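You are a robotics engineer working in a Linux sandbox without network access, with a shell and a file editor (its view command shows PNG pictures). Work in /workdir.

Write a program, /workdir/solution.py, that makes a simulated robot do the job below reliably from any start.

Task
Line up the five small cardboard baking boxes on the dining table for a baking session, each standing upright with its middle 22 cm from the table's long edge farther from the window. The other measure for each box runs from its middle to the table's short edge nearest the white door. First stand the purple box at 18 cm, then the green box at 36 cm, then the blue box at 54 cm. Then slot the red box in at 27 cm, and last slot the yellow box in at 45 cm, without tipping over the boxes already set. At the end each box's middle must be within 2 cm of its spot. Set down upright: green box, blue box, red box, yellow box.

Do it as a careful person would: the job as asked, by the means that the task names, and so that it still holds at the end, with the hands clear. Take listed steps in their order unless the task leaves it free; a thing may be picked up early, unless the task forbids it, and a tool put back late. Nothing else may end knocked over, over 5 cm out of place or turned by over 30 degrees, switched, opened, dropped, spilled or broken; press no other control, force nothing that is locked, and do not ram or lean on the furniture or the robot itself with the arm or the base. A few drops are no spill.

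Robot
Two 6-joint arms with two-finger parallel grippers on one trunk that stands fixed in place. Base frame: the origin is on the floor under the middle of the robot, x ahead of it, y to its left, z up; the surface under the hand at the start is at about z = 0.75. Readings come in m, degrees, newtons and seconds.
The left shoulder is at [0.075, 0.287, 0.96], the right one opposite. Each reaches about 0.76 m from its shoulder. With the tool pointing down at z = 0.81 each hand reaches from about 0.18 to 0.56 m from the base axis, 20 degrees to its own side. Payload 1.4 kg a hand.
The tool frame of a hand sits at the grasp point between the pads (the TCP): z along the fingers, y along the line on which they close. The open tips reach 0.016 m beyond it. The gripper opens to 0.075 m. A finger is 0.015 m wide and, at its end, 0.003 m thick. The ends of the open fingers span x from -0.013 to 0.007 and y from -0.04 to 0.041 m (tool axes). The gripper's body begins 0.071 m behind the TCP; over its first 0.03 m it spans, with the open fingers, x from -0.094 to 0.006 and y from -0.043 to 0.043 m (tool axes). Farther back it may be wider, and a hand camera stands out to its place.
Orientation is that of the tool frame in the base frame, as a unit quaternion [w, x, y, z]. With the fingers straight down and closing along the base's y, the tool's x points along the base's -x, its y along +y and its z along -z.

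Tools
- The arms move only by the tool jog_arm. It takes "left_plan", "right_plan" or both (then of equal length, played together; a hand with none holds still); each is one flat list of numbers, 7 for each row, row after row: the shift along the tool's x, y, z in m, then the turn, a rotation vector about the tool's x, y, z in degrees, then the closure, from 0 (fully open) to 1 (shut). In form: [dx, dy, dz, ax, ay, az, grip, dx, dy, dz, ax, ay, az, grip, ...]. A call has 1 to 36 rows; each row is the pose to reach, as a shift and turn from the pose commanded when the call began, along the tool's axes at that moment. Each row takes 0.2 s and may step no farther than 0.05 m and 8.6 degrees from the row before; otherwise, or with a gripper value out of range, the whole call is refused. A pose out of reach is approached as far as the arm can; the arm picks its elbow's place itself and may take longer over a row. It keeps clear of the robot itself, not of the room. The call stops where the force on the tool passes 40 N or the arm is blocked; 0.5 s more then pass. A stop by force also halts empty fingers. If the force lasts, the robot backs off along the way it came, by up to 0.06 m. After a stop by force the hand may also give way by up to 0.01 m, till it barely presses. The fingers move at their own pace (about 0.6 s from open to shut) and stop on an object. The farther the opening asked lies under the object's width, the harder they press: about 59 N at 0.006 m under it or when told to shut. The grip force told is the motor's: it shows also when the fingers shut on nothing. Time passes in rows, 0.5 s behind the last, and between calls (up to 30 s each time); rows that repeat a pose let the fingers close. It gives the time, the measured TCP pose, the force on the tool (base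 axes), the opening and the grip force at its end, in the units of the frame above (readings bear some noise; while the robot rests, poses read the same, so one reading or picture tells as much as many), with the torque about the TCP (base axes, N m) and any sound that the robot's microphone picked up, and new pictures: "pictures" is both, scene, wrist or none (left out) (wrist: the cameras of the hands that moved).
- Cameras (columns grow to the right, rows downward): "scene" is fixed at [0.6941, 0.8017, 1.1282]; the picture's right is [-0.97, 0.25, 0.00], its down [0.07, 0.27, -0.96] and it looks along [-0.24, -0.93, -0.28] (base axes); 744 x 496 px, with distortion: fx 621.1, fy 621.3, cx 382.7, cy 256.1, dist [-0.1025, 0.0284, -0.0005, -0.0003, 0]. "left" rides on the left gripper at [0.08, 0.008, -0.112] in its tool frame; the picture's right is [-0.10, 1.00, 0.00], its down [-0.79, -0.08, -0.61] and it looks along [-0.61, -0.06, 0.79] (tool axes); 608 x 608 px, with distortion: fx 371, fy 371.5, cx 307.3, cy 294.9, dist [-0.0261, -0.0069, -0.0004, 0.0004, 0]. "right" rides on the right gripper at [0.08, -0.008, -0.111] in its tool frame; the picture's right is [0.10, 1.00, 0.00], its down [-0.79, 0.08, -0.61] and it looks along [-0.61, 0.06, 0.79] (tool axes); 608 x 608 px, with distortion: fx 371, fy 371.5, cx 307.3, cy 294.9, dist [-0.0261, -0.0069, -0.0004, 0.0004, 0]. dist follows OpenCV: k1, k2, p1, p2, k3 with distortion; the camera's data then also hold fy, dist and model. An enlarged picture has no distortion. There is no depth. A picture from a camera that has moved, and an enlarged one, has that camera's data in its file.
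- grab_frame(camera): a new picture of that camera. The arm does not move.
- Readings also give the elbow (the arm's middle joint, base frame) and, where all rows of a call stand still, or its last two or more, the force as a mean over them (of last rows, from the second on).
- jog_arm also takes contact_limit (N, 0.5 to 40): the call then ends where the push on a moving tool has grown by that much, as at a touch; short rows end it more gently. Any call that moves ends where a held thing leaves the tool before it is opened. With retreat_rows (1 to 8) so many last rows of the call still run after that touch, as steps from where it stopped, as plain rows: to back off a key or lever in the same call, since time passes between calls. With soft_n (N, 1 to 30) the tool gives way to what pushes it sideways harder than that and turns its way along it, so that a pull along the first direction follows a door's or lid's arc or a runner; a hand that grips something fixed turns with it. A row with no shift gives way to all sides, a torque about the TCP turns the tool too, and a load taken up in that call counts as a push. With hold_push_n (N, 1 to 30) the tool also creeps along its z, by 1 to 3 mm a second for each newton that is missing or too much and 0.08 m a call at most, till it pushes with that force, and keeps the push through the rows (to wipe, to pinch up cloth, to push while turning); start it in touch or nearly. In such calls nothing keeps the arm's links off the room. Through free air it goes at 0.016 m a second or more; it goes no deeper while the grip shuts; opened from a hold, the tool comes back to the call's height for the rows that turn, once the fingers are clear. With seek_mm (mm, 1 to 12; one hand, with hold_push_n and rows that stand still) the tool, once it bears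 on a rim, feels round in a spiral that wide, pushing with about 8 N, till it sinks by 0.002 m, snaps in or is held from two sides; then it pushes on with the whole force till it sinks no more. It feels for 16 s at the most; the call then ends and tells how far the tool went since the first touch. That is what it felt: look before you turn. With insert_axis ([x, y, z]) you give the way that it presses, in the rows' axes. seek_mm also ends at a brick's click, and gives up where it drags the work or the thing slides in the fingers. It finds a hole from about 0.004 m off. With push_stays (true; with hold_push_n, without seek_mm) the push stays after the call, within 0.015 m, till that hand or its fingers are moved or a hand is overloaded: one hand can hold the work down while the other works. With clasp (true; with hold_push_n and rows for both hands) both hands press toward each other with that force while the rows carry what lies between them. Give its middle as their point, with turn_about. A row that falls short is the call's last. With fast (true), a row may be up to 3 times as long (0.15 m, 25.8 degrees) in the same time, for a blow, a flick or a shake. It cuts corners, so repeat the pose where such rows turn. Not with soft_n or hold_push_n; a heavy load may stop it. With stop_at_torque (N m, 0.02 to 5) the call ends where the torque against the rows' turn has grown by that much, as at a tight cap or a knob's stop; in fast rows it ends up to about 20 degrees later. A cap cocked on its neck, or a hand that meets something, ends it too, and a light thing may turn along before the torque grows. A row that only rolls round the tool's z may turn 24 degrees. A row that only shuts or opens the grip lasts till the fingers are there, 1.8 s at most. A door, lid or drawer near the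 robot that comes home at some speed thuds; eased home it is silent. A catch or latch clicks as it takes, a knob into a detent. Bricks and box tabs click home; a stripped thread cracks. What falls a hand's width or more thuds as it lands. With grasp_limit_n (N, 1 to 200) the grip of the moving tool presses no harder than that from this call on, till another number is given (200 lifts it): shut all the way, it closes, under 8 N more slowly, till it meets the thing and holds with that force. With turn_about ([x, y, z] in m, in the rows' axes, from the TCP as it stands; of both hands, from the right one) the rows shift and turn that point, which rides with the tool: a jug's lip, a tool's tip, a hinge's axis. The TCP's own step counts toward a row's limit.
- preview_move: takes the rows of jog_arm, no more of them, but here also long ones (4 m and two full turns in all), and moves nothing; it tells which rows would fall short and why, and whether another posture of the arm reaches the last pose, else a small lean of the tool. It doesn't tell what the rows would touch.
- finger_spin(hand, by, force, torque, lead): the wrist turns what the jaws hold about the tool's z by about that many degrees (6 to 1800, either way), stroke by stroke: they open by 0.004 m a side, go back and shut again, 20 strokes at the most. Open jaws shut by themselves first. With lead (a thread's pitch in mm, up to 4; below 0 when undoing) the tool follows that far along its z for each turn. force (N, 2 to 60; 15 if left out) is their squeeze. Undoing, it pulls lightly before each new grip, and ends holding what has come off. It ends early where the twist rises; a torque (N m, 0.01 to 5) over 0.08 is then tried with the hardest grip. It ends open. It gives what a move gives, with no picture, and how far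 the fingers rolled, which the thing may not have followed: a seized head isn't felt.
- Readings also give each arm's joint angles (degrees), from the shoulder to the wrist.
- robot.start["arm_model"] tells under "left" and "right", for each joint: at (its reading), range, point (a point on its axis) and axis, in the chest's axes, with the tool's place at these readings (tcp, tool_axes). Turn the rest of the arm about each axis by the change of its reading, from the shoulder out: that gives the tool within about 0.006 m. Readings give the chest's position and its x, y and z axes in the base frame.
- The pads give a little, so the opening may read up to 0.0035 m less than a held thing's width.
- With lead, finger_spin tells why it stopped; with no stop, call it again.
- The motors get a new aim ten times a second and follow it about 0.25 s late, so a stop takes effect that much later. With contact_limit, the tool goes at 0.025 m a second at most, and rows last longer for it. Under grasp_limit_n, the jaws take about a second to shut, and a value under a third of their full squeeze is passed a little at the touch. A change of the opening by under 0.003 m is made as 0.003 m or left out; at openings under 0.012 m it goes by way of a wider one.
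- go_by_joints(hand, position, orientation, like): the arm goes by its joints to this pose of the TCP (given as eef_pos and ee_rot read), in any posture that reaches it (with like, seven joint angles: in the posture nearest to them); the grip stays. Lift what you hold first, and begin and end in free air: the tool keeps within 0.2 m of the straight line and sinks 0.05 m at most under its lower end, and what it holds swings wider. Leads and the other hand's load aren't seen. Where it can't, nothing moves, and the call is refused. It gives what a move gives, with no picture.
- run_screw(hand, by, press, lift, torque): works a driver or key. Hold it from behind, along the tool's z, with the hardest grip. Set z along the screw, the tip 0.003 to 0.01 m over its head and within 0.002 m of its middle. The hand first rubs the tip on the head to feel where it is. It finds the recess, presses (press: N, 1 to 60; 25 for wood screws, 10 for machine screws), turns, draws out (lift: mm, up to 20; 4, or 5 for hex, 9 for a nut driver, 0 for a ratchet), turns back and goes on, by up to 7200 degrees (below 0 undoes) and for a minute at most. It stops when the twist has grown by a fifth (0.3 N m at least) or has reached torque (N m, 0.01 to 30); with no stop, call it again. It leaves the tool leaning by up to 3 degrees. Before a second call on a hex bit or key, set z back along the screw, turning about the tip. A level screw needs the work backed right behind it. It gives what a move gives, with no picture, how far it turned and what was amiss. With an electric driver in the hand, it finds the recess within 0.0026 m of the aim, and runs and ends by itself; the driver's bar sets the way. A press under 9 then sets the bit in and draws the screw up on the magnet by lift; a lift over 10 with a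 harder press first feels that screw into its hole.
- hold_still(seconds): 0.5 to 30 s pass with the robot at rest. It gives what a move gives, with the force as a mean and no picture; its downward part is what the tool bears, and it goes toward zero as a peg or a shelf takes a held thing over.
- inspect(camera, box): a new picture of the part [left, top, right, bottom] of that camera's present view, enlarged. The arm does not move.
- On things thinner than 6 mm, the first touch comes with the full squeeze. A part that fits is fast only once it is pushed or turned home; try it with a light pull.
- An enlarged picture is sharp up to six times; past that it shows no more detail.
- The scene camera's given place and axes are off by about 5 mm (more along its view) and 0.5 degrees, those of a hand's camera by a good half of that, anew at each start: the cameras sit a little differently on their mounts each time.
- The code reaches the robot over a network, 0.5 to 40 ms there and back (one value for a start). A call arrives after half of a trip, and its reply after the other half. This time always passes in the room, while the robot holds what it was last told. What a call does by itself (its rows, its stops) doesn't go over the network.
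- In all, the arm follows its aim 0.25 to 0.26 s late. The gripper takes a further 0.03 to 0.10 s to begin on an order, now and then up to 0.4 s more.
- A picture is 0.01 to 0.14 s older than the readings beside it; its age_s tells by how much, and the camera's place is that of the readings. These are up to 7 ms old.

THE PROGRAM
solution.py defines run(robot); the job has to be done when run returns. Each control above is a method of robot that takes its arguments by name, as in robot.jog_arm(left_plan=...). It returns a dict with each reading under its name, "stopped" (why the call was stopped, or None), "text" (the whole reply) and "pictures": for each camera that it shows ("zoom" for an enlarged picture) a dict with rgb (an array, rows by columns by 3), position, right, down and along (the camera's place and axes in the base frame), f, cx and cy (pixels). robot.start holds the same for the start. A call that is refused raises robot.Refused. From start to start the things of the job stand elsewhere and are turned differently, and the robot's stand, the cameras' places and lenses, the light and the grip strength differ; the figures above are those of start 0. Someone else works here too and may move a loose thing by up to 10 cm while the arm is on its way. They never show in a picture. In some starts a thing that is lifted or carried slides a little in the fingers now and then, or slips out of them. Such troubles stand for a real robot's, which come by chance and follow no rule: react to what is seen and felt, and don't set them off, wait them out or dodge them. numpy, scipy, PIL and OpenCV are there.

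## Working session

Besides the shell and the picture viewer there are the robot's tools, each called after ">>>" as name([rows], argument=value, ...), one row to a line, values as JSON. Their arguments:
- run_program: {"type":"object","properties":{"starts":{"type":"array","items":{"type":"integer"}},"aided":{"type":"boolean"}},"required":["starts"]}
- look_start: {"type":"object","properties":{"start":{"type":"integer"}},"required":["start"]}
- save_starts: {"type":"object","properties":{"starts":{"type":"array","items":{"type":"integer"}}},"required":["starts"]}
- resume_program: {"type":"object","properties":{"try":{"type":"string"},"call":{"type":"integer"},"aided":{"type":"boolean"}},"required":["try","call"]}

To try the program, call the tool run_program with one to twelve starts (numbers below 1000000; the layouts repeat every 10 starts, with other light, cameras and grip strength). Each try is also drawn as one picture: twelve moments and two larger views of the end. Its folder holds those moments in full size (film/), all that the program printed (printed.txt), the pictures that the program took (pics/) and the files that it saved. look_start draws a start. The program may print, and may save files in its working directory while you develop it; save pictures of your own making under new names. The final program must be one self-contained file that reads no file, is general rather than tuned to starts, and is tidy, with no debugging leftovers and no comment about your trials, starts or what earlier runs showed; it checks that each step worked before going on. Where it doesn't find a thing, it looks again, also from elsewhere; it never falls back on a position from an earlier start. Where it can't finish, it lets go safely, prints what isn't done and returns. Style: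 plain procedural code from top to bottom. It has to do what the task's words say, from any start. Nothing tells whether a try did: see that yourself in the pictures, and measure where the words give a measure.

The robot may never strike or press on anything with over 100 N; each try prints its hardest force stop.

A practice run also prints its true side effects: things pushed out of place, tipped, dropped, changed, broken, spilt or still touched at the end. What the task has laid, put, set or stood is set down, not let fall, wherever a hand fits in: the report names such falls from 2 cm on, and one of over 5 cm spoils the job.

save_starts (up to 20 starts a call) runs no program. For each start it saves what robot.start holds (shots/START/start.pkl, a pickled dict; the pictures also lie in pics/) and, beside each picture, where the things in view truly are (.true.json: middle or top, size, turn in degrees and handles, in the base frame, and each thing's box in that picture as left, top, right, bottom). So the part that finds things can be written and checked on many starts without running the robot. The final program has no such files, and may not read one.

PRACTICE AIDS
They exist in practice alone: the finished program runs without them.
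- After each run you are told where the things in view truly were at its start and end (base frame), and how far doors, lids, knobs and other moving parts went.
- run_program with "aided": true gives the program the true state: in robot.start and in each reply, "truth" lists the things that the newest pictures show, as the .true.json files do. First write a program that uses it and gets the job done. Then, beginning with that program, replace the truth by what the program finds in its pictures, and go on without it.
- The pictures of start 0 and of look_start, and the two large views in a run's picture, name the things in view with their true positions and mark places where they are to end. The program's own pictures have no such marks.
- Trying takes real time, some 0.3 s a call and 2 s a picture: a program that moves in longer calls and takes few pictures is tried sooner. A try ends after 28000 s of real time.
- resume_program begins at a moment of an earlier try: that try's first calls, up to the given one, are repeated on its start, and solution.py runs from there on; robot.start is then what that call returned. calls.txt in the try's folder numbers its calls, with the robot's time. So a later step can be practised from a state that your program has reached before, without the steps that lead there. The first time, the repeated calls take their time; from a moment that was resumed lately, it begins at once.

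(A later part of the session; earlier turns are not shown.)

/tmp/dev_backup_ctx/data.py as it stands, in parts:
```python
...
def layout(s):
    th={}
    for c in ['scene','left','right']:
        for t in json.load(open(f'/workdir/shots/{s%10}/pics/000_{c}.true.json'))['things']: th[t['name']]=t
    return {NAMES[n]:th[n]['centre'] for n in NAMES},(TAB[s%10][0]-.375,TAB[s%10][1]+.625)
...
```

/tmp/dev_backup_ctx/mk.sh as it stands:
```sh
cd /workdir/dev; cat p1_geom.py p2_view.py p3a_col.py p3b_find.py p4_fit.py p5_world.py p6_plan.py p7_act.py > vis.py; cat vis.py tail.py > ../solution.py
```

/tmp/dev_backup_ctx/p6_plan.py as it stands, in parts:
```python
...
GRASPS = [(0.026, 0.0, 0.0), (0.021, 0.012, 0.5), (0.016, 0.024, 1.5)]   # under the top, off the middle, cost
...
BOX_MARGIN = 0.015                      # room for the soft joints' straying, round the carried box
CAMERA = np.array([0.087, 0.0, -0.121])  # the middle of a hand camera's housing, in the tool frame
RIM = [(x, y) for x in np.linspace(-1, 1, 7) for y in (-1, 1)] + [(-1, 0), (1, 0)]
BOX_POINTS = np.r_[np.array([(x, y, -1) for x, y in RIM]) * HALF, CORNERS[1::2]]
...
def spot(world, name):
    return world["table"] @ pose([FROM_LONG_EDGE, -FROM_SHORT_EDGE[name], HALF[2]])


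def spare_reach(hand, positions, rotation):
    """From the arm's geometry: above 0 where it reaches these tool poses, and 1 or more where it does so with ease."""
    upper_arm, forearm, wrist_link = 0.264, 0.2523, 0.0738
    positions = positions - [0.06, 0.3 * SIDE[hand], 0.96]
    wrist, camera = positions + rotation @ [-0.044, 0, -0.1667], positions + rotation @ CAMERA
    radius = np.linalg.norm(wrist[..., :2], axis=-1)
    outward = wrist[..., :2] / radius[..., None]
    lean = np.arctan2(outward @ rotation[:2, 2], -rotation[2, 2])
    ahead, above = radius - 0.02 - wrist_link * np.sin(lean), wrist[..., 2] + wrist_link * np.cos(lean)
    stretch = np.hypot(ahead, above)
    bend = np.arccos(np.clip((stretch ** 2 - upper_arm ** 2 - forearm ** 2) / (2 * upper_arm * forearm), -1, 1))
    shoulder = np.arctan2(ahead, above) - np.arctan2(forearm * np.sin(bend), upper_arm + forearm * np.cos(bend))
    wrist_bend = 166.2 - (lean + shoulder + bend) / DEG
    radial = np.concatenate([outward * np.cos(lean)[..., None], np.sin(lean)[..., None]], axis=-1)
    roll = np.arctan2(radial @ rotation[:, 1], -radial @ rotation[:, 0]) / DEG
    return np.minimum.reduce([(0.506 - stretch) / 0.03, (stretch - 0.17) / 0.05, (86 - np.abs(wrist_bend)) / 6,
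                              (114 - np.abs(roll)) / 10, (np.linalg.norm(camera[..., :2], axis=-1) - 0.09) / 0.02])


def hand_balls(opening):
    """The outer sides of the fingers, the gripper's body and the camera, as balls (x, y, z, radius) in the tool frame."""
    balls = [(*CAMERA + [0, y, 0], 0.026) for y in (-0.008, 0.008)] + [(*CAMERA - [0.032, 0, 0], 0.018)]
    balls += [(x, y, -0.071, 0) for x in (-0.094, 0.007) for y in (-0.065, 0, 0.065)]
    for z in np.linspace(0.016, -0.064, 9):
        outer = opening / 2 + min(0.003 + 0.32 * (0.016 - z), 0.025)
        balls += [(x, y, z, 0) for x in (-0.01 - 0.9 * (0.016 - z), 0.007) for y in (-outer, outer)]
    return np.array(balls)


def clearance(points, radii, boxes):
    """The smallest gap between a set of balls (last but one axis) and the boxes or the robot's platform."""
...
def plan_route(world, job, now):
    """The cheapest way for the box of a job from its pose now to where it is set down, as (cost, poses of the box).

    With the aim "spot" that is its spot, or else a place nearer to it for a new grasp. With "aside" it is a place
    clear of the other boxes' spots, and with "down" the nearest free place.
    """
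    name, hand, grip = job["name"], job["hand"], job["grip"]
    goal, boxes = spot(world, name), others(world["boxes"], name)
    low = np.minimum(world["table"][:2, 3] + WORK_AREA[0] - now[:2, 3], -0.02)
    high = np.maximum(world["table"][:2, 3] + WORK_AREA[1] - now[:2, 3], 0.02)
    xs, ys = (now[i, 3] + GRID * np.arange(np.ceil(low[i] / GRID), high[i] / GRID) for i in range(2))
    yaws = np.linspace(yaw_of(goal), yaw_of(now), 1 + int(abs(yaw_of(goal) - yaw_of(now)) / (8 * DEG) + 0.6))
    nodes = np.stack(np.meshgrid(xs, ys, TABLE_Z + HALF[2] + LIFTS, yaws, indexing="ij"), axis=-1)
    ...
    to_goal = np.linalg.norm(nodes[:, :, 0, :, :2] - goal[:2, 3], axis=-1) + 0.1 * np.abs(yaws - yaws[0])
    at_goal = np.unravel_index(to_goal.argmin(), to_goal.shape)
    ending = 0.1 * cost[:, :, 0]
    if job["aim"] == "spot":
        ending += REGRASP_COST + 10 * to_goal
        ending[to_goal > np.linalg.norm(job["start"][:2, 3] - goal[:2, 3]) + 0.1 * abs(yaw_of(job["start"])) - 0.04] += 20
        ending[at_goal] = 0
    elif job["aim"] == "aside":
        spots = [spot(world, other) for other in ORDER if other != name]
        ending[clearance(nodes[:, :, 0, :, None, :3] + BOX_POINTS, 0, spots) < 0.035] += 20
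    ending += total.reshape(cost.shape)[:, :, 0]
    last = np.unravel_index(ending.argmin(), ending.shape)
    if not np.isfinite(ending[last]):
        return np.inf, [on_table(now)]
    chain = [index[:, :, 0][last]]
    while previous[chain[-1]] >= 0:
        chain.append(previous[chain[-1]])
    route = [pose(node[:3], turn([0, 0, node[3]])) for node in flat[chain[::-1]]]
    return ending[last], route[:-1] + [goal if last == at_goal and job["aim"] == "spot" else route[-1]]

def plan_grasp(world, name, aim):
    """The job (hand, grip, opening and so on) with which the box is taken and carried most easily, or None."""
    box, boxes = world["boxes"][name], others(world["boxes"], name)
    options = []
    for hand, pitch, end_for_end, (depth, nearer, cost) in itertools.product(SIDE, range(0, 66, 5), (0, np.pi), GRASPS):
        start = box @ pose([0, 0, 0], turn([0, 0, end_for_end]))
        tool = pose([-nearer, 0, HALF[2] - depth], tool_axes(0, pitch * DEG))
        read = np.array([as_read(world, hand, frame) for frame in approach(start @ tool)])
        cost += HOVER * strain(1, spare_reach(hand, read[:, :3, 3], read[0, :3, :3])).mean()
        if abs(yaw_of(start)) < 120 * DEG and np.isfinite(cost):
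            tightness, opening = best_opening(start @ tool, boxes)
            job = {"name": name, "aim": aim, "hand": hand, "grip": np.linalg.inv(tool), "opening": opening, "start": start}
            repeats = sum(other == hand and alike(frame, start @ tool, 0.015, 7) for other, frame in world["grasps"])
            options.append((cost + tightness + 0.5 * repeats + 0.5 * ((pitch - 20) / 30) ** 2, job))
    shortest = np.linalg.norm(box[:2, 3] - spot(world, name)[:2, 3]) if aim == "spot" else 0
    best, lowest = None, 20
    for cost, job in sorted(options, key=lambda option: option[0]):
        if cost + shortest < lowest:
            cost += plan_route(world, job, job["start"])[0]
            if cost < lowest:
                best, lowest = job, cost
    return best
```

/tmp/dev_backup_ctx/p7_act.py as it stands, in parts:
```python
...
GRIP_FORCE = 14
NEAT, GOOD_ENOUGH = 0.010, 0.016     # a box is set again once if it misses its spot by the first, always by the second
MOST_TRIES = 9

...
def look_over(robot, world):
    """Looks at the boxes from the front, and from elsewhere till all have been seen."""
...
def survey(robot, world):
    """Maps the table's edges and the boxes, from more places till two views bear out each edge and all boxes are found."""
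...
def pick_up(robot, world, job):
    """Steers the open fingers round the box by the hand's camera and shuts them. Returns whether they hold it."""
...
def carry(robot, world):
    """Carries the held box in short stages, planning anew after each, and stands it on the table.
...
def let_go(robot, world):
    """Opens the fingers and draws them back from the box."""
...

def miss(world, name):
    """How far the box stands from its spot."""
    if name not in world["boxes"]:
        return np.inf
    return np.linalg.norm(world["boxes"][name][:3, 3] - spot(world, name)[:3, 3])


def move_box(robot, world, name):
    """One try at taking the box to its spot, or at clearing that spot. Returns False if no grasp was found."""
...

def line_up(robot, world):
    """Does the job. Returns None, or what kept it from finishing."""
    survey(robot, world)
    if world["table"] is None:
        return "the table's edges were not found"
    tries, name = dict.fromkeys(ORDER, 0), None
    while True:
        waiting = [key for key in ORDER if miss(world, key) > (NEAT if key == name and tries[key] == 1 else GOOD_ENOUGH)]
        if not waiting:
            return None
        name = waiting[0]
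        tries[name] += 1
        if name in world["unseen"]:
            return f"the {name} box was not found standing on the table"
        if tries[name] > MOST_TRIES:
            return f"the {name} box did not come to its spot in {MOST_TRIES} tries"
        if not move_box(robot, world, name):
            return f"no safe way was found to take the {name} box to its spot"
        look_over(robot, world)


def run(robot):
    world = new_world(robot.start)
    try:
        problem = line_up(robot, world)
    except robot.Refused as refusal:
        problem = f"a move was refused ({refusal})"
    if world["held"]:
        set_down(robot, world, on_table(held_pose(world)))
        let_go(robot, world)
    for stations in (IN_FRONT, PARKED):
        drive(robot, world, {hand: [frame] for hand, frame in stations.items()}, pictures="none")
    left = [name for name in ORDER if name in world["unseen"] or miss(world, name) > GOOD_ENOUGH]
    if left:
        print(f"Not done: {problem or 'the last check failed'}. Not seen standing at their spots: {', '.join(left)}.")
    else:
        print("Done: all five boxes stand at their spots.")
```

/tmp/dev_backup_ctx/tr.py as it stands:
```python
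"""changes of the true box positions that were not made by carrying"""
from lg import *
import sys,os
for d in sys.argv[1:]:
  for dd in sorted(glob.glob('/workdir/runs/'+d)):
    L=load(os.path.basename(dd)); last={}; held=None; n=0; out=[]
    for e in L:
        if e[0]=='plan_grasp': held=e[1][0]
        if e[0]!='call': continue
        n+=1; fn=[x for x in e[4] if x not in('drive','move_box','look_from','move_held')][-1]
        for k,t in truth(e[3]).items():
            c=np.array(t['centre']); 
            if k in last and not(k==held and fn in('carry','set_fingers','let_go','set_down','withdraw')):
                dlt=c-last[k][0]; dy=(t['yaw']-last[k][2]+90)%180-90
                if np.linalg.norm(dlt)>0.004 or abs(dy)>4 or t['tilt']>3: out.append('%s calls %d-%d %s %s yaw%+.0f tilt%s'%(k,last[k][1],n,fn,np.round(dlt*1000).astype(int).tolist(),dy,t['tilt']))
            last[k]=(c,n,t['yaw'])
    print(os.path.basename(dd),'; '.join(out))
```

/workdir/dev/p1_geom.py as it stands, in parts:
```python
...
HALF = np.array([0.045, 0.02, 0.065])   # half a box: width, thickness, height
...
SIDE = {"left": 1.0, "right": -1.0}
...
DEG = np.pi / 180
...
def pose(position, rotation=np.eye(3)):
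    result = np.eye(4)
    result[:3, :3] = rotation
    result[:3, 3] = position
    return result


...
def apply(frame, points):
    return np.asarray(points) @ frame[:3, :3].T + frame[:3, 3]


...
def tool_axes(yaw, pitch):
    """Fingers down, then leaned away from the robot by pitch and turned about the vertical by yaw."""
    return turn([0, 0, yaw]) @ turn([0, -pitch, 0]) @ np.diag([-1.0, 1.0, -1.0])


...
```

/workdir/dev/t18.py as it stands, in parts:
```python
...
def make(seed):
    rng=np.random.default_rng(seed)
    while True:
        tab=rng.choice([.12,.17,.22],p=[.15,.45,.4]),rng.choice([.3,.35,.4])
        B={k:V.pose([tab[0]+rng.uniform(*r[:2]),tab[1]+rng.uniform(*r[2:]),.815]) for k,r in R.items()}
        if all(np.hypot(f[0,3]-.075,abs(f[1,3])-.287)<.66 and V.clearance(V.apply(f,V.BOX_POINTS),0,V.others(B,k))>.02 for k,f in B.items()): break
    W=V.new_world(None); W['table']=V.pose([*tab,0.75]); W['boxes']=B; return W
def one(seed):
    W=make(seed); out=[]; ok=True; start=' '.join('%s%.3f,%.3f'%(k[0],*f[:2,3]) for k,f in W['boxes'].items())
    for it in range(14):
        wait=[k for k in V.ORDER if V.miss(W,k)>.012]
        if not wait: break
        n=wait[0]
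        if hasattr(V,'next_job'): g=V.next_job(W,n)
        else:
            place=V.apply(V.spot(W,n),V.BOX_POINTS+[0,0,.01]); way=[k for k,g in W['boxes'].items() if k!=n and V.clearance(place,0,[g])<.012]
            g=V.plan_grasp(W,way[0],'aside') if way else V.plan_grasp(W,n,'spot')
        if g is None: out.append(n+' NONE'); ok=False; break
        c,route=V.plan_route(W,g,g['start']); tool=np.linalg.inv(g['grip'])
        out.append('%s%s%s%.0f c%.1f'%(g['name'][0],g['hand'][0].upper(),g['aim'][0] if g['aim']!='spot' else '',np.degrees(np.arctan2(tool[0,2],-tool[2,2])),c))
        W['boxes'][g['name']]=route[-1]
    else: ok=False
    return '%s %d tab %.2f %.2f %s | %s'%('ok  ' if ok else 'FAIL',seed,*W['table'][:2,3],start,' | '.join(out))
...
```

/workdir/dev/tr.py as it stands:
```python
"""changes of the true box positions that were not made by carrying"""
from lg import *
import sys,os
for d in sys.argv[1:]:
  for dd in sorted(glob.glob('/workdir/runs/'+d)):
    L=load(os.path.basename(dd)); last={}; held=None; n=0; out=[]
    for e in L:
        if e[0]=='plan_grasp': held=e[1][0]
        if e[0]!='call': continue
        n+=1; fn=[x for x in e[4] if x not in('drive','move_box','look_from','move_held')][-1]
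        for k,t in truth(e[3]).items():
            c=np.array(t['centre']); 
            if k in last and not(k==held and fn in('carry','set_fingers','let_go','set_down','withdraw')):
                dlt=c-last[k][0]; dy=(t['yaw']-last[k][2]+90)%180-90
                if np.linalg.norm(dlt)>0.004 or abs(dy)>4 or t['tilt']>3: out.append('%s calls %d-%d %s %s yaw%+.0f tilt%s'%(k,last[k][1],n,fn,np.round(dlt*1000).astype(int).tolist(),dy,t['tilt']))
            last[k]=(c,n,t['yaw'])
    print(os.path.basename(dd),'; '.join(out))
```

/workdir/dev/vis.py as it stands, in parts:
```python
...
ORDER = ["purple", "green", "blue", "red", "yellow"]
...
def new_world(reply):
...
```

```bash
cd /workdir/dev; export OMP_NUM_THREADS=1 OPENBLAS_NUM_THREADS=1; python - <<'EOF'
s=open('p6_plan.py').read()
s=s.replace('''def spare_reach(''','''def miss(world, name):
    """How far the box stands from its spot."""
    if name not in world["boxes"]:
        return np.inf
    return np.linalg.norm(world["boxes"][name][:3, 3] - spot(world, name)[:3, 3])


def spare_reach(''')
s=s.replace('''def hand_balls(''','''def within_easy_reach(centres):
    """Whether boxes there can be taken with the fingers so steep that the hand stays above all other boxes."""
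    grasps = centres + [0, 0, HALF[2] - GRASPS[0][0]]
    return np.maximum(*(spare_reach(hand, grasps, tool_axes(0, 25 * DEG)) for hand in SIDE)) > 0.7


def lane(box):
    """The room that a hand needs at a box, as poses of boxes: its place and, for a distant one, the stretch before it."""
    nearer = -np.sign(box[0, 0]) * box[:3, 0]
    distances = [0] if within_easy_reach(box[:3, 3]) else [0, 0.08, 0.16]
    return [pose(box[:3, 3] + distance * nearer, box[:3, :3]) for distance in distances]


def hand_balls(''')
s=s.replace('''        spots = [spot(world, other) for other in ORDER if other != name]
        ending[clearance(nodes[:, :, 0, :, None, :3] + BOX_POINTS, 0, spots) < 0.035] += 20
''','''        kept_free = [spot(world, other) for other in ORDER if other != name] + sum(map(lane, boxes), [])
        ending += 2 * to_goal + 20 * (clearance(nodes[:, :, 0, :, None, :3] + BOX_POINTS, ELBOW_ROOM, kept_free) < 0)
        ending += 20 * ~within_easy_reach(nodes[:, :, 0, :, :3])
''')
s=s.replace('''CAMERA = np''','''ELBOW_ROOM = 0.035                      # a box that is put aside keeps this far from the others' places
CAMERA = np''')
s=s.replace('''    With the aim "spot" that is its spot, or else a place nearer to it for a new grasp. With "aside" it is a place
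    clear of the other boxes' spots, and with "down" the nearest free place.''','''    With the aim "spot" that is its spot, or else a place nearer to it for a new grasp. With "aside" it is a place
    within easy reach and out of the other boxes' way, and with "down" the nearest free place.''')
s=s.replace("range(0, 66, 5)","range(0, 76, 5)")
s=s.replace('''def plan_grasp(world, name, aim):
    """The job (hand, grip, opening and so on) with which the box is taken and carried most easily, or None."""''','''def plan_grasp(world, name, aim, most_cost=20):
    """The job (hand, grip, opening and so on) with which the box is taken and carried most easily, or None."""''')
s=s.replace("best, lowest = None, 20","best, lowest = None, most_cost")
s+='''

def standing_in(world, name, room, gap):
    """The boxes besides this one that come nearer than gap to the room (poses of boxes), those not yet set first."""
    found = [key for key, frame in world["boxes"].items()
             if key != name and clearance(apply(frame, BOX_POINTS + [0, 0, 0.01]), gap, room) < 0]
    return sorted(found, key=lambda key: -miss(world, key))


def plan_or_make_room(world, name, aim):
    """The job for this box or, if there is none, one that puts aside a box that is in the hand's way."""
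    job = plan_grasp(world, name, aim)
    for other in standing_in(world, name, lane(world["boxes"][name]), ELBOW_ROOM):
        job = job or plan_grasp(world, other, "aside")
    return job


def will_be_shut_in(world, name):
    """Whether the box stands so far back that no good way is left to take it once the boxes before it are set."""
    if name not in world["boxes"] or within_easy_reach(world["boxes"][name][:3, 3]):
        return False
    row = {key: spot(world, key) for key in ORDER[:ORDER.index(name)]}
    cleared = standing_in(world, name, [spot(world, name), *row.values()], 0.012)
    boxes = {key: frame for key, frame in world["boxes"].items() if key not in cleared}
    return plan_grasp(dict(world, boxes={**boxes, **row}), name, "spot", 8) is None


def next_job(world, name):
    """What to move next so that this box comes to its spot and the later ones stay within reach, or None."""
    for later in ORDER[ORDER.index(name) + 1:]:
        job = will_be_shut_in(world, later) and plan_or_make_room(world, later, "aside")
        if job:
            return job
    on_the_spot = standing_in(world, name, [spot(world, name)], 0.012)
    return plan_or_make_room(world, on_the_spot[0], "aside") if on_the_spot else plan_or_make_room(world, name, "spot")
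'''
open('p6_plan.py','w').write(s)

s=open('p7_act.py').read()
a=s.index('def miss(world'); b=s.index('def run(robot)')
s=s[:a]+'''def line_up(robot, world):
    """Does the job. Returns None, or what kept it from finishing."""
    survey(robot, world)
    if world["table"] is None:
        return "the table's edges were not found"
    tries, allowed = dict.fromkeys(ORDER, 0), dict.fromkeys(ORDER, NEAT)
    while True:
        waiting = [key for key in ORDER if miss(world, key) > allowed[key]]
        if not waiting:
            return None
        name = waiting[0]
        allowed.update({key: GOOD_ENOUGH for key in ORDER[:ORDER.index(name) + 1] if miss(world, key) < GOOD_ENOUGH})
        tries[name] += 1
        if name in world["unseen"]:
            return f"the {name} box was not found standing on the table"
        if tries[name] > MOST_TRIES:
            return f"the {name} box did not come to its spot in {MOST_TRIES} tries"
        job = next_job(world, name)
        if job is None and miss(world, name) > GOOD_ENOUGH:
            return f"no safe way was found to take the {name} box to its spot"
        if job and pick_up(robot, world, job):
            carry(robot, world)
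            let_go(robot, world)
        look_over(robot, world)


'''+s[b:]
s=s.replace("NEAT, GOOD_ENOUGH = 0.010, 0.016 ","NEAT, GOOD_ENOUGH = 0.010, 0.014 ").replace("MOST_TRIES = 9","MOST_TRIES = 10")
open('p7_act.py','w').write(s)
s=open('t17.py').read()
s=s.replace('''        place=V.apply(V.spot(W,n),V.BOX_POINTS+[0,0,.01]); way=[k for k,g in W['boxes'].items() if k!=n and V.clearance(place,0,[g])<.012]
        g=V.plan_grasp(W,way[0],'aside') if way else V.plan_grasp(W,n,'spot')
''','''        g=V.next_job(W,n); way=g and g['aim']=='aside'
''')
open('t17.py','w').write(s)
EOF
sh mk.sh; time python t18.py - 5 10 27 35 38 56 60 106; python t17.py - 45 81
```

```text
ok   5 tab 0.22 0.30 p0.613,-0.093 g0.512,-0.222 b0.566,-0.411 r0.530,0.230 y0.650,0.008 | yLa55 c1.0 | pR40 c0.4 | gR20 c0.2 | bR25 c0.3 | rL20 c0.6 | yL30 c4.9 | yR20 c0.1
ok   10 tab 0.22 0.30 p0.571,-0.093 g0.633,-0.230 b0.636,-0.389 r0.570,0.207 y0.640,0.011 | yLa50 c1.0 | pR35 c0.4 | gR35 c0.3 | bR35 c0.3 | rL25 c0.6 | yL30 c4.9 | yR20 c0.1
ok   27 tab 0.22 0.30 p0.527,-0.088 g0.705,-0.162 b0.463,-0.380 r0.579,0.220 y0.601,0.002 | yLa45 c0.7 | pR35 c0.5 | gR50 c0.5 | bR20 c0.2 | rL30 c0.4 | yR20 c0.1
ok   35 tab 0.22 0.30 p0.687,-0.105 g0.576,-0.257 b0.597,-0.390 r0.682,0.120 y0.554,0.095 | yLa30 c0.7 | pR50 c0.4 | gR25 c0.4 | bR30 c0.3 | rL50 c0.6 | yR25 c0.2
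ok   38 tab 0.22 0.30 p0.647,-0.078 g0.615,-0.221 b0.566,-0.376 r0.687,0.144 y0.645,0.056 | yLa45 c0.7 | pR45 c0.4 | gR30 c0.3 | bR25 c0.2 | rL50 c0.7 | yR20 c0.2
ok   56 tab 0.22 0.30 p0.514,-0.019 g0.716,-0.227 b0.512,-0.363 r0.663,0.109 y0.631,0.028 | yLa40 c1.9 | pL35 c0.2 | gR50 c0.6 | bR20 c0.2 | rL40 c0.7 | yR20 c0.1
ok   60 tab 0.17 0.30 p0.651,-0.002 g0.661,-0.209 b0.559,-0.405 r0.484,0.085 y0.510,0.005 | rLa20 c0.5 | yRa30 c0.4 | pR55 c0.5 | gR40 c0.5 | bR25 c0.3 | rL25 c0.3 | yR15 c0.1
ok   106 tab 0.22 0.35 p0.527,-0.020 g0.712,-0.209 b0.545,-0.332 r0.584,0.110 y0.647,0.038 | yLa45 c3.0 | pL35 c0.3 | gR50 c0.7 | bR20 c0.2 | rL30 c0.2 | yR15 c0.1
ok   45 yellow at 4 -> 0.646 0.011 -1 | gRa20 c0.4 | yRa55 c0.8 | gL20 c0.1 | yR30 c0.2
ok   81 purple at 0 -> 0.738 0.054 11 | pL75 c4.2 | pL20 c0.1 | gR30 c0.2 | bR20 c0.1 | rL35 c0.9 | yL40 c1.2
real	0m58.456s
user	1m49.434s
sys	0m4.068s
```

```bash
cd /workdir/dev; export OMP_NUM_THREADS=1 OPENBLAS_NUM_THREADS=1; python - <<'EOF'
s=open('t18.py').read()
s=s.replace("    rng=np.random.default_rng(seed)\n","""    rng=np.random.default_rng(abs(seed))
    if seed>=10000:
        from data import layout
        lay,tab=layout(seed); W=V.new_world(None); W['table']=V.pose([*tab,0.75]); W['boxes']={k:V.pose([*v[:2],.815]) for k,v in lay.items()}; return W
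""")
open('t18.py','w').write(s)
EOF
python t18.py 10000 10010 | cut -d'|' -f2-; time python t18.py 110 220 > t18.out; grep -c ok t18.out; grep FAIL t18.out
```

```text
 pR35 c0.4 | gR30 c0.4 | bR45 c0.4 | rL30 c0.7 | yL35 c4.9 | yR20 c0.1
 pL50 c0.6 | gR30 c0.2 | bR20 c0.1 | rL35 c0.9 | yL40 c1.2
 pR40 c0.6 | gR20 c0.2 | bR20 c0.2 | rL20 c1.2 | yL25 c0.6
 pR30 c0.3 | gR20 c0.3 | bR20 c0.2 | rL20 c0.7 | yL40 c1.5
 pL25 c0.3 | gR20 c0.7 | bR20 c0.1 | rL25 c0.5 | yL35 c0.5
 pL55 c0.9 | gR55 c0.4 | bR20 c0.2 | rL25 c1.1 | yL35 c1.2
 pL45 c0.4 | gR15 c0.6 | bR20 c0.1 | rL20 c1.6 | yL25 c1.4
 pL30 c0.6 | gR25 c0.2 | bR35 c0.3 | rL20 c0.9 | yL30 c0.6
 pL45 c0.7 | gR45 c0.3 | bR20 c0.2 | rL30 c0.7 | yL35 c1.2
 pL40 c0.3 | gR30 c0.3 | bR20 c0.3 | rL40 c0.9 | yL40 c1.0
Still running in the background as job /tmp/bash_jobs.1000/083d6631416c (pid 4914).
```

```bash
cd /workdir/dev; tail -5 /tmp/bash_jobs.1000/083d6631416c/stdout; cat /tmp/bash_jobs.1000/083d6631416c/stderr; wc -l t18.out; grep -c 'a[0-9]' t18.out; grep -E 'c[5-9]\.|c1[0-9]\.' t18.out | cut -c1-220; grep 'a[0-9]' t18.out | cut -d'|' -f2- | head -50
```

```text
 pL45 c0.4 | gR15 c0.6 | bR20 c0.1 | rL20 c1.6 | yL25 c1.4
 pL30 c0.6 | gR25 c0.2 | bR35 c0.3 | rL20 c0.9 | yL30 c0.6
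 pL45 c0.7 | gR45 c0.3 | bR20 c0.2 | rL30 c0.7 | yL35 c1.2
 pL40 c0.3 | gR30 c0.3 | bR20 c0.3 | rL40 c0.9 | yL40 c1.0
110

real	12m14.390s
user	23m7.207s
sys	0m57.772s
110 t18.out
30
ok   121 tab 0.22 0.30 p0.592,-0.023 g0.632,-0.172 b0.526,-0.298 r0.525,0.173 y0.585,0.078 | pR40 c0.6 | gR35 c0.3 | bR20 c0.2 | rL20 c1.0 | yL30 c5.0 | yR20 c0.1
ok   130 tab 0.22 0.30 p0.537,-0.112 g0.511,-0.191 b0.549,-0.382 r0.706,0.094 y0.570,0.036 | pR35 c0.4 | gR20 c0.2 | bR20 c0.2 | rL50 c2.0 | yL30 c5.0 | yR20 c0.1
ok   165 tab 0.17 0.40 p0.620,0.093 g0.639,-0.162 b0.439,-0.123 r0.669,0.322 y0.596,0.200 | pL40 c0.3 | gR35 c0.7 | bR20 c0.1 | rL40 c5.3 | rL10 c0.6 | yL30 c0.6
ok   166 tab 0.22 0.30 p0.655,-0.100 g0.707,-0.179 b0.573,-0.390 r0.587,0.219 y0.587,0.095 | pR45 c0.4 | gR50 c0.4 | bR25 c0.3 | rL25 c0.6 | yL30 c5.0 | yR20 c0.1
 rLa25 c0.5 | pR55 c0.7 | gR25 c0.2 | bR20 c0.1 | rL25 c0.8 | yL35 c1.3
 pL25 c0.4 | gR30 c0.3 | bR20 c0.1 | yLa20 c0.7 | rL15 c0.8 | yL25 c0.7
 yLa20 c0.6 | pL40 c0.6 | gR20 c0.3 | bR25 c0.3 | rL20 c0.3 | yL20 c0.1
 yLa30 c0.4 | pL50 c0.5 | gR25 c0.3 | bR20 c0.2 | rL20 c0.3
 pR35 c0.5 | gR35 c0.3 | bR30 c0.3 | yLa30 c0.8 | rL55 c0.5 | yR20 c0.2
 pR40 c1.1 | gR45 c0.4 | bR40 c0.3 | yLa25 c1.1 | rL50 c0.7 | yR20 c0.3
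 yLa30 c0.6 | pR55 c0.4 | gR35 c0.3 | bR35 c0.4 | rL45 c0.4 | yR20 c0.1
 pL20 c0.6 | gR20 c0.3 | bR20 c0.3 | yLa20 c0.7 | rL20 c2.3 | yL25 c0.7
 rLa20 c0.4 | pR40 c1.3 | gR30 c0.3 | bR30 c0.3 | rL20 c0.1 | yL50 c2.5
 pL30 c0.4 | gR40 c1.1 | bR30 c0.3 | yLa20 c1.0 | rL40 c1.8 | yL25 c0.7
 pL55 c0.9 | gR40 c0.3 | bR25 c0.2 | yLa25 c1.0 | rL20 c0.6 | yL25 c1.1
 rLa20 c0.5 | pR35 c0.4 | gR25 c0.3 | bR20 c0.1 | rL20 c0.4 | yL45 c1.9
 yLa45 c0.6 | pR40 c1.5 | gR20 c0.2 | bR45 c0.3 | rL30 c0.8 | yR20 c0.1
 yLa30 c1.0 | pL55 c0.5 | gR25 c0.4 | bR20 c0.1 | rL25 c0.3 | yR20 c0.2
 rLa20 c0.4 | pR45 c1.0 | gR25 c0.3 | bR20 c0.1 | rL20 c0.1 | yL40 c1.4
 yLa25 c0.7 | pR40 c0.3 | gR20 c0.5 | bR40 c0.3 | rL55 c0.5 | yR20 c0.2
 pL40 c0.5 | gR25 c0.3 | bR20 c0.2 | yLa20 c0.6 | rL10 c0.7 | yL25 c0.6
 pL35 c0.4 | gR30 c0.3 | bR20 c0.2 | yLa25 c0.8 | rL35 c0.5 | yR20 c0.1
 pR30 c0.5 | gR30 c0.5 | bR20 c0.3 | yRa30 c0.6 | rL30 c0.4
 yLa60 c0.9 | pR35 c1.1 | gR50 c0.5 | bR20 c0.2 | rL30 c0.6 | yR20 c0.1
 pL40 c0.6 | gR40 c0.6 | bR40 c0.3 | yLa20 c0.6 | rL25 c1.3 | yL25 c0.7
 yLa25 c0.6 | pL55 c0.5 | gR20 c0.3 | bR20 c0.2 | rL25 c0.2 | yR15 c0.1
 rLa25 c0.5 | pR35 c0.4 | gR35 c0.3 | bR25 c0.3 | rL25 c0.8 | yL35 c4.8 | yR15 c0.1
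 yLa45 c0.7 | pR40 c0.3 | gR40 c0.4 | bR20 c0.1 | rL50 c0.7 | yR25 c0.2
 rLa20 c0.4 | pR35 c1.3 | yRa25 c0.5 | gR20 c0.3 | bR20 c0.2 | rL15 c0.1 | yR20 c0.1
 pLa30 c0.4 | yLa45 c0.9 | pL20 c0.3 | gR40 c0.4 | bR30 c0.3 | rL25 c0.7 | yR20 c0.2
 rLa20 c0.5 | pL45 c1.3 | gR40 c0.3 | bR50 c0.4 | rL20 c0.2 | yL45 c2.0
 yLa40 c1.1 | rLa20 c0.3 | pL35 c0.5 | gR20 c0.3 | bR35 c0.4 | rL15 c0.1
 bRa20 c0.3 | pL35 c0.3 | gR45 c0.4 | bR20 c0.1 | rL35 c0.5 | yL40 c0.8
 pR40 c0.8 | gR35 c0.3 | bR20 c0.1 | yLa25 c0.7 | rL30 c0.8 | yR30 c0.5
```

```bash
cd /workdir/dev; export OMP_NUM_THREADS=1 OPENBLAS_NUM_THREADS=1; python - <<'EOF'
s=open('p6_plan.py').read()
s=s.replace("kept_free = [spot(world, other) for other in ORDER if other != name] + sum(map(lane, boxes), [])","kept_free = [spot(world, key) for key in ORDER] + sum(map(lane, boxes), [])")
s=s.replace("within easy reach and out of the other boxes' way, and with","within easy reach, clear of all spots and out of the other boxes' way, and with")
open('p6_plan.py','w').write(s)
EOF
cat > force.py <<'EOF'


# ======== development: put every distant later box aside first
def will_be_shut_in(world, name):
    return name in world["boxes"] and name in ("red", "yellow") and not within_easy_reach(world["boxes"][name][:3, 3] - [0.005, 0, 0])
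EOF
sh mk.sh; cat vis.py force.py tail.py > ../solution.py; (python t18.py 110 220 > t18.out 2>&1 &)
```

```text
(no output)
```

>>> run_program(starts=[80,71,73,75,78,79], aided=true)

```text
start 80: the program ran to its end; ended at 318 s after 101 calls; force stops 0; side effects: none; picture: runs/013_start80/film.png
truly, at the start (base frame, m): sultanas box middle [0.504, -0.1, 0.815], turned 180.0 degrees; dining table top [0.595, -0.325, 0.75], turned 90.0 degrees; ground almonds box middle [0.586, -0.177, 0.815], turned 180.0 degrees; marzipan box middle [0.7, -0.232, 0.815], turned -180.0 degrees; cake cases box middle [0.591, 0.189, 0.815], turned 180.0 degrees; strawberry jelly box middle [0.604, 0.077, 0.815], turned 180.0 degrees
truly, at the end (base frame, m): sultanas box middle [0.435, 0.116, 0.815], turned 180.0 degrees; dining table top [0.595, -0.325, 0.75], turned 90.0 degrees; ground almonds box middle [0.442, -0.059, 0.815], turned 179.0 degrees; marzipan box middle [0.438, -0.242, 0.815], turned 179.0 degrees; cake cases box middle [0.435, 0.03, 0.815], turned 180.0 degrees; strawberry jelly box middle [0.437, -0.151, 0.815], turned 180.0 degrees; yellow napkin middle [0.4, -0.651, 0.751], its own corners [[0.554, -0.775, 0.751], [0.524, -0.497, 0.75], [0.246, -0.527, 0.75], [0.275, -0.802, 0.75]], 100% lying open
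Done: all five boxes stand at their spots.

start 71: the program ran to its end; ended at 344 s after 107 calls; force stops 0; side effects: none; picture: runs/013_start71/film.png
truly, at the start (base frame, m): sultanas box middle [0.673, 0.094, 0.815], turned 180.0 degrees; dining table top [0.595, -0.225, 0.75], turned 90.0 degrees; ground almonds box middle [0.543, -0.069, 0.815], turned 180.0 degrees; marzipan box middle [0.512, -0.204, 0.815], turned -180.0 degrees; cake cases box middle [0.667, 0.277, 0.815], turned 180.0 degrees; strawberry jelly box middle [0.662, 0.16, 0.815], turned 180.0 degrees; green breakfast mug middle [0.62, -0.411, 0.796], turned 90.0 degrees; yellow napkin middle [0.4, -0.551, 0.751], its own corners [[0.554, -0.675, 0.751], [0.524, -0.397, 0.75], [0.246, -0.427, 0.75], [0.275, -0.702, 0.75]], 100% lying open
truly, at the end (base frame, m): sultanas box middle [0.44, 0.223, 0.815], turned -179.0 degrees; dining table top [0.595, -0.225, 0.75], turned 90.0 degrees; ground almonds box middle [0.44, 0.042, 0.815], turned 180.0 degrees; marzipan box middle [0.437, -0.137, 0.815], turned -180.0 degrees; cake cases box middle [0.437, 0.131, 0.815], turned 180.0 degrees; strawberry jelly box middle [0.435, -0.05, 0.815], turned 180.0 degrees; yellow napkin middle [0.4, -0.551, 0.751], its own corners [[0.554, -0.675, 0.751], [0.524, -0.397, 0.75], [0.246, -0.427, 0.75], [0.275, -0.702, 0.75]], 100% lying open; green breakfast mug middle [0.62, -0.411, 0.796], turned 90.0 degrees
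Done: all five boxes stand at their spots.

start 73: the program ran to its end; ended at 298 s after 89 calls; force stops 0; side effects: none; picture: runs/013_start73/film.png
truly, at the start (base frame, m): sultanas box middle [0.513, -0.04, 0.815], turned -180.0 degrees; dining table top [0.545, -0.325, 0.75], turned 90.0 degrees; ground almonds box middle [0.479, -0.274, 0.815], turned -180.0 degrees; marzipan box middle [0.457, -0.36, 0.815], turned -180.0 degrees; cake cases box middle [0.534, 0.167, 0.815], turned -180.0 degrees; strawberry jelly box middle [0.622, 0.045, 0.815], turned -180.0 degrees
truly, at the end (base frame, m): sultanas box middle [0.394, 0.123, 0.815], turned -179.0 degrees; dining table top [0.545, -0.325, 0.75], turned 90.0 degrees; ground almonds box middle [0.394, -0.056, 0.815], turned 180.0 degrees; marzipan box middle [0.4, -0.244, 0.815], turned -179.0 degrees; cake cases box middle [0.391, 0.03, 0.815], turned 180.0 degrees; strawberry jelly box middle [0.394, -0.149, 0.815], turned 180.0 degrees; yellow napkin middle [0.35, -0.651, 0.751], its own corners [[0.504, -0.775, 0.751], [0.474, -0.497, 0.75], [0.196, -0.527, 0.75], [0.226, -0.801, 0.75]], 100% lying open; green breakfast mug middle [0.57, -0.511, 0.796], turned 90.0 degrees
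truly, parts that move: black pepper lid turns from 0 (shut) to 115 (open) degrees: -0 at the start, -0 to -0 on the way, -0 at the end; table salt lid turns from 0 (shut) to 115 (open) degrees: -0 at the start, -0 to -0 on the way, -0 at the end
Done: all five boxes stand at their spots.

start 75: the program ran to its end; ended at 300 s after 94 calls; force stops 0; side effects: none; picture: runs/013_start75/film.png
truly, at the start (base frame, m): sultanas box middle [0.587, -0.066, 0.815], turned 180.0 degrees; ground almonds box middle [0.698, -0.105, 0.815], turned 180.0 degrees; marzipan box middle [0.524, -0.249, 0.815], turned -180.0 degrees; cake cases box middle [0.552, 0.173, 0.815], turned 180.0 degrees; strawberry jelly box middle [0.638, 0.099, 0.815], turned 180.0 degrees
truly, at the end (base frame, m): sultanas box middle [0.449, 0.167, 0.815], turned -180.0 degrees; dining table top [0.595, -0.275, 0.75], turned 90.0 degrees; ground almonds box middle [0.441, -0.006, 0.815], turned 180.0 degrees; marzipan box middle [0.443, -0.19, 0.815], turned -180.0 degrees; cake cases box middle [0.439, 0.08, 0.815], turned -180.0 degrees; strawberry jelly box middle [0.439, -0.1, 0.815], turned 180.0 degrees; yellow napkin middle [0.4, -0.601, 0.751], its own corners [[0.554, -0.725, 0.751], [0.524, -0.447, 0.75], [0.246, -0.477, 0.75], [0.275, -0.752, 0.75]], 100% lying open; green breakfast mug middle [0.62, -0.461, 0.796], turned 90.0 degrees
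Done: all five boxes stand at their spots.

start 78: the program ran to its end; ended at 428 s after 142 calls; force stops 0; side effects: none; picture: runs/013_start78/film.png
truly, at the start (base frame, m): sultanas box middle [0.539, -0.051, 0.815], turned 180.0 degrees; dining table top [0.595, -0.275, 0.75], turned 90.0 degrees; ground almonds box middle [0.652, -0.093, 0.815], turned 180.0 degrees; marzipan box middle [0.568, -0.299, 0.815], turned -180.0 degrees; cake cases box middle [0.631, 0.282, 0.815], turned 180.0 degrees; strawberry jelly box middle [0.629, 0.137, 0.815], turned 180.0 degrees; green breakfast mug middle [0.62, -0.461, 0.796], turned 90.0 degrees
truly, at the end (base frame, m): sultanas box middle [0.444, 0.168, 0.815], turned 180.0 degrees; dining table top [0.595, -0.275, 0.75], turned 90.0 degrees; ground almonds box middle [0.437, -0.01, 0.815], turned 179.0 degrees; marzipan box middle [0.435, -0.188, 0.815], turned 180.0 degrees; cake cases box middle [0.436, 0.081, 0.815], turned 180.0 degrees; strawberry jelly box middle [0.434, -0.099, 0.815], turned -180.0 degrees; yellow napkin middle [0.4, -0.601, 0.751], its own corners [[0.554, -0.725, 0.751], [0.524, -0.447, 0.75], [0.246, -0.477, 0.75], [0.275, -0.752, 0.75]], 100% lying open; green breakfast mug middle [0.62, -0.461, 0.796], turned 90.0 degrees
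truly, parts that move: black pepper lid turns from 0 (shut) to 115 (open) degrees: -0 at the start, -0 to -0 on the way, -0 at the end; table salt lid turns from 0 (shut) to 115 (open) degrees: -0 at the start, -0 to -0 on the way, -0 at the end
Done: all five boxes stand at their spots.

start 79: the program ran to its end; ended at 349 s after 110 calls; force stops 0; side effects: none; picture: runs/013_start79/film.png
truly, at the start (base frame, m): sultanas box middle [0.526, -0.053, 0.815], turned 180.0 degrees; dining table top [0.545, -0.275, 0.75], turned 90.0 degrees; ground almonds box middle [0.592, -0.147, 0.815], turned 180.0 degrees; marzipan box middle [0.563, -0.36, 0.815], turned -180.0 degrees; cake cases box middle [0.665, 0.196, 0.815], turned 180.0 degrees; strawberry jelly box middle [0.609, 0.054, 0.815], turned 180.0 degrees; green breakfast mug middle [0.57, -0.461, 0.796], turned 90.0 degrees
truly, at the end (base frame, m): sultanas box middle [0.394, 0.169, 0.815], turned 180.0 degrees; dining table top [0.545, -0.275, 0.75], turned 90.0 degrees; ground almonds box middle [0.39, -0.006, 0.815], turned -180.0 degrees; marzipan box middle [0.39, -0.187, 0.815], turned -180.0 degrees; cake cases box middle [0.39, 0.08, 0.815], turned 180.0 degrees; strawberry jelly box middle [0.386, -0.098, 0.815], turned 180.0 degrees; yellow napkin middle [0.35, -0.601, 0.751], its own corners [[0.504, -0.725, 0.751], [0.474, -0.447, 0.75], [0.196, -0.477, 0.75], [0.225, -0.752, 0.75]], 100% lying open; green breakfast mug middle [0.57, -0.461, 0.796], turned 90.0 degrees
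truly, parts that move: black pepper lid turns from 0 (shut) to 115 (open) degrees: -0 at the start, -0 to -0 on the way, -0 at the end; table salt lid turns from 0 (shut) to 115 (open) degrees: -0 at the start, -0 to -0 on the way, -0 at the end
Done: all five boxes stand at their spots.
```

```bash
cd /workdir/dev; export OMP_NUM_THREADS=1 OPENBLAS_NUM_THREADS=1; python t15.py '013_*'; python tr.py '013_*'; cat rep.py | head -40; grep -c ok t18.out; grep FAIL t18.out
```

```text
71 rL yL pL gR bR rL yL stops 0 | map -1,-2 -0,-1 1,-2 1,-2 2,-2 2,-2 3,-2 4,-1 | seen max 4 true max 5
73 yL pR gR bR rL yR stops 0 | map -2,-2 -2,-2 -3,-2 -3,-2 -3,-1 -3,-0 -3,-1 | seen max 8 true max 11
75 yL pL gR bR rL yL stops 0 | map -1,-1 -1,-0 -2,-0 -2,-0 -2,-0 -2,-0 -1,-0 | seen max 8 true max 9
78 rL rL yL pL gR bR rL yL yR yR stops 1 | map 1,-1 2,-1 2,-1 3,-1 3,-1 3,-1 3,-1 4,-1 4,-1 4,-1 5,-1 | seen max 9 true max 6
79 rL yL pL gR bR rL yL stops 0 | map -1,-2 -1,-2 -0,-2 -0,-1 -0,-1 0,-1 1,-2 1,-2 | seen max 5 true max 4
80 yL pR gR bR rL yL yR stops 0 | map -0,-2 1,-1 2,-1 1,-1 2,-1 2,-1 3,-1 3,-1 | seen max 5 true max 6
013_start71 
013_start73 
013_start75 
013_start78 
013_start79 
013_start80 
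"""compact trace of a run: python rep.py 005_start2 [from] [to]"""
from lg import *
import sys
L=load(sys.argv[1]); lo=int(sys.argv[2]) if len(sys.argv)>2 else 0; hi=int(sys.argv[3]) if len(sys.argv)>3 else 999
n=0; prev=None; line=''; T={}
def mm(v): return ' '.join('%.0f'%x for x in np.atleast_1d(v)*1000)
for e in L:
    if e[0]=='call':
        if line and lo<=n<=hi: print(line)
        n+=1; r=e[3]; hs=[h for h in V.SIDE if h+'_plan' in e[2]]; T.update(truth(r))
        line='%d %s t%.0f'%(n,[x for x in e[4] if x not in('drive','move_box','look_from','move_held')][-1][:9],r['time'])
        if len(hs)==1:
            h=hs[0]; t=V.read_tool(r,h); row=np.array(e[2][h+'_plan'][-7:])
            line+=' %s[%s]'%(h[0],mm(t[:3,3]))
            if prev: 
                want=V.read_tool(prev,h)@V.pose(row[:3],V.turn(row[3:6]*V.DEG)); line+=' e[%s]'%mm(t[:3,3]-want[:3,3])
            line+=' F%s w%s'%(np.round(r[h+'_contact_force']).astype(int).tolist(),mm(r[h+'_grip_width']))
        if r['stopped']: line+=' STOP '+str(r['stopped'])[:80]
        if 'out of reach' in r['text']: line+=' REACH'
        if 'sound' in r['text'] or 'thud' in r['text']: line+=' SOUND'
        prev=r
    elif e[0]=='observe':
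        h=e[1][0]; b,a=e[2],e[3]
        line+=' |'+''.join(k[0] for k in V.ORDER if k in e[4])+' do[%s]'%mm(a['offset'][h][:3]-b['offset'][h][:3])
        for k in a['boxes']:
            if k not in b['boxes']: line+=' NEW '+k
            elif not V.alike(a['boxes'][k],b['boxes'][k],0.004,3): line+=' %s moved[%s]'%(k,mm(a['boxes'][k][:2,3]-b['boxes'][k][:2,3]))
        if a['held']:
            d=V.difference(a['held']['grip'],b['held']['grip']); line+=' dg[%s %.1f]'%(mm(d[:3]),d[4]/V.DEG)
            k=a['held']['name']
            if k in truth(prev): line+=' z%s tilt%s'%(mm(T[k]['centre'][2]-.815),T[k]['tilt'])
        if e[5]>1.5: line+=' cpu%.1f'%e[5]
    elif e[0]=='plan_grasp':
        p=e[4]
        if p: t=np.linalg.inv(p['grip']); line+='\n== %s %s p%.0f off%s o%s cpu%.1f'%(e[1][0],p['hand'],np.degrees(np.arctan2(t[0,2],-t[2,2])),mm(-t[0,3]),mm(p['opening']),e[5])
        else: line+='\n== no plan '+e[1][0]
    elif e[0]=='map_scene': line+=' map %s %s cpu%.1f'%(e[4],len(e[3]['boxes']),e[5])
if lo<=n<=hi: print(line)
101
```

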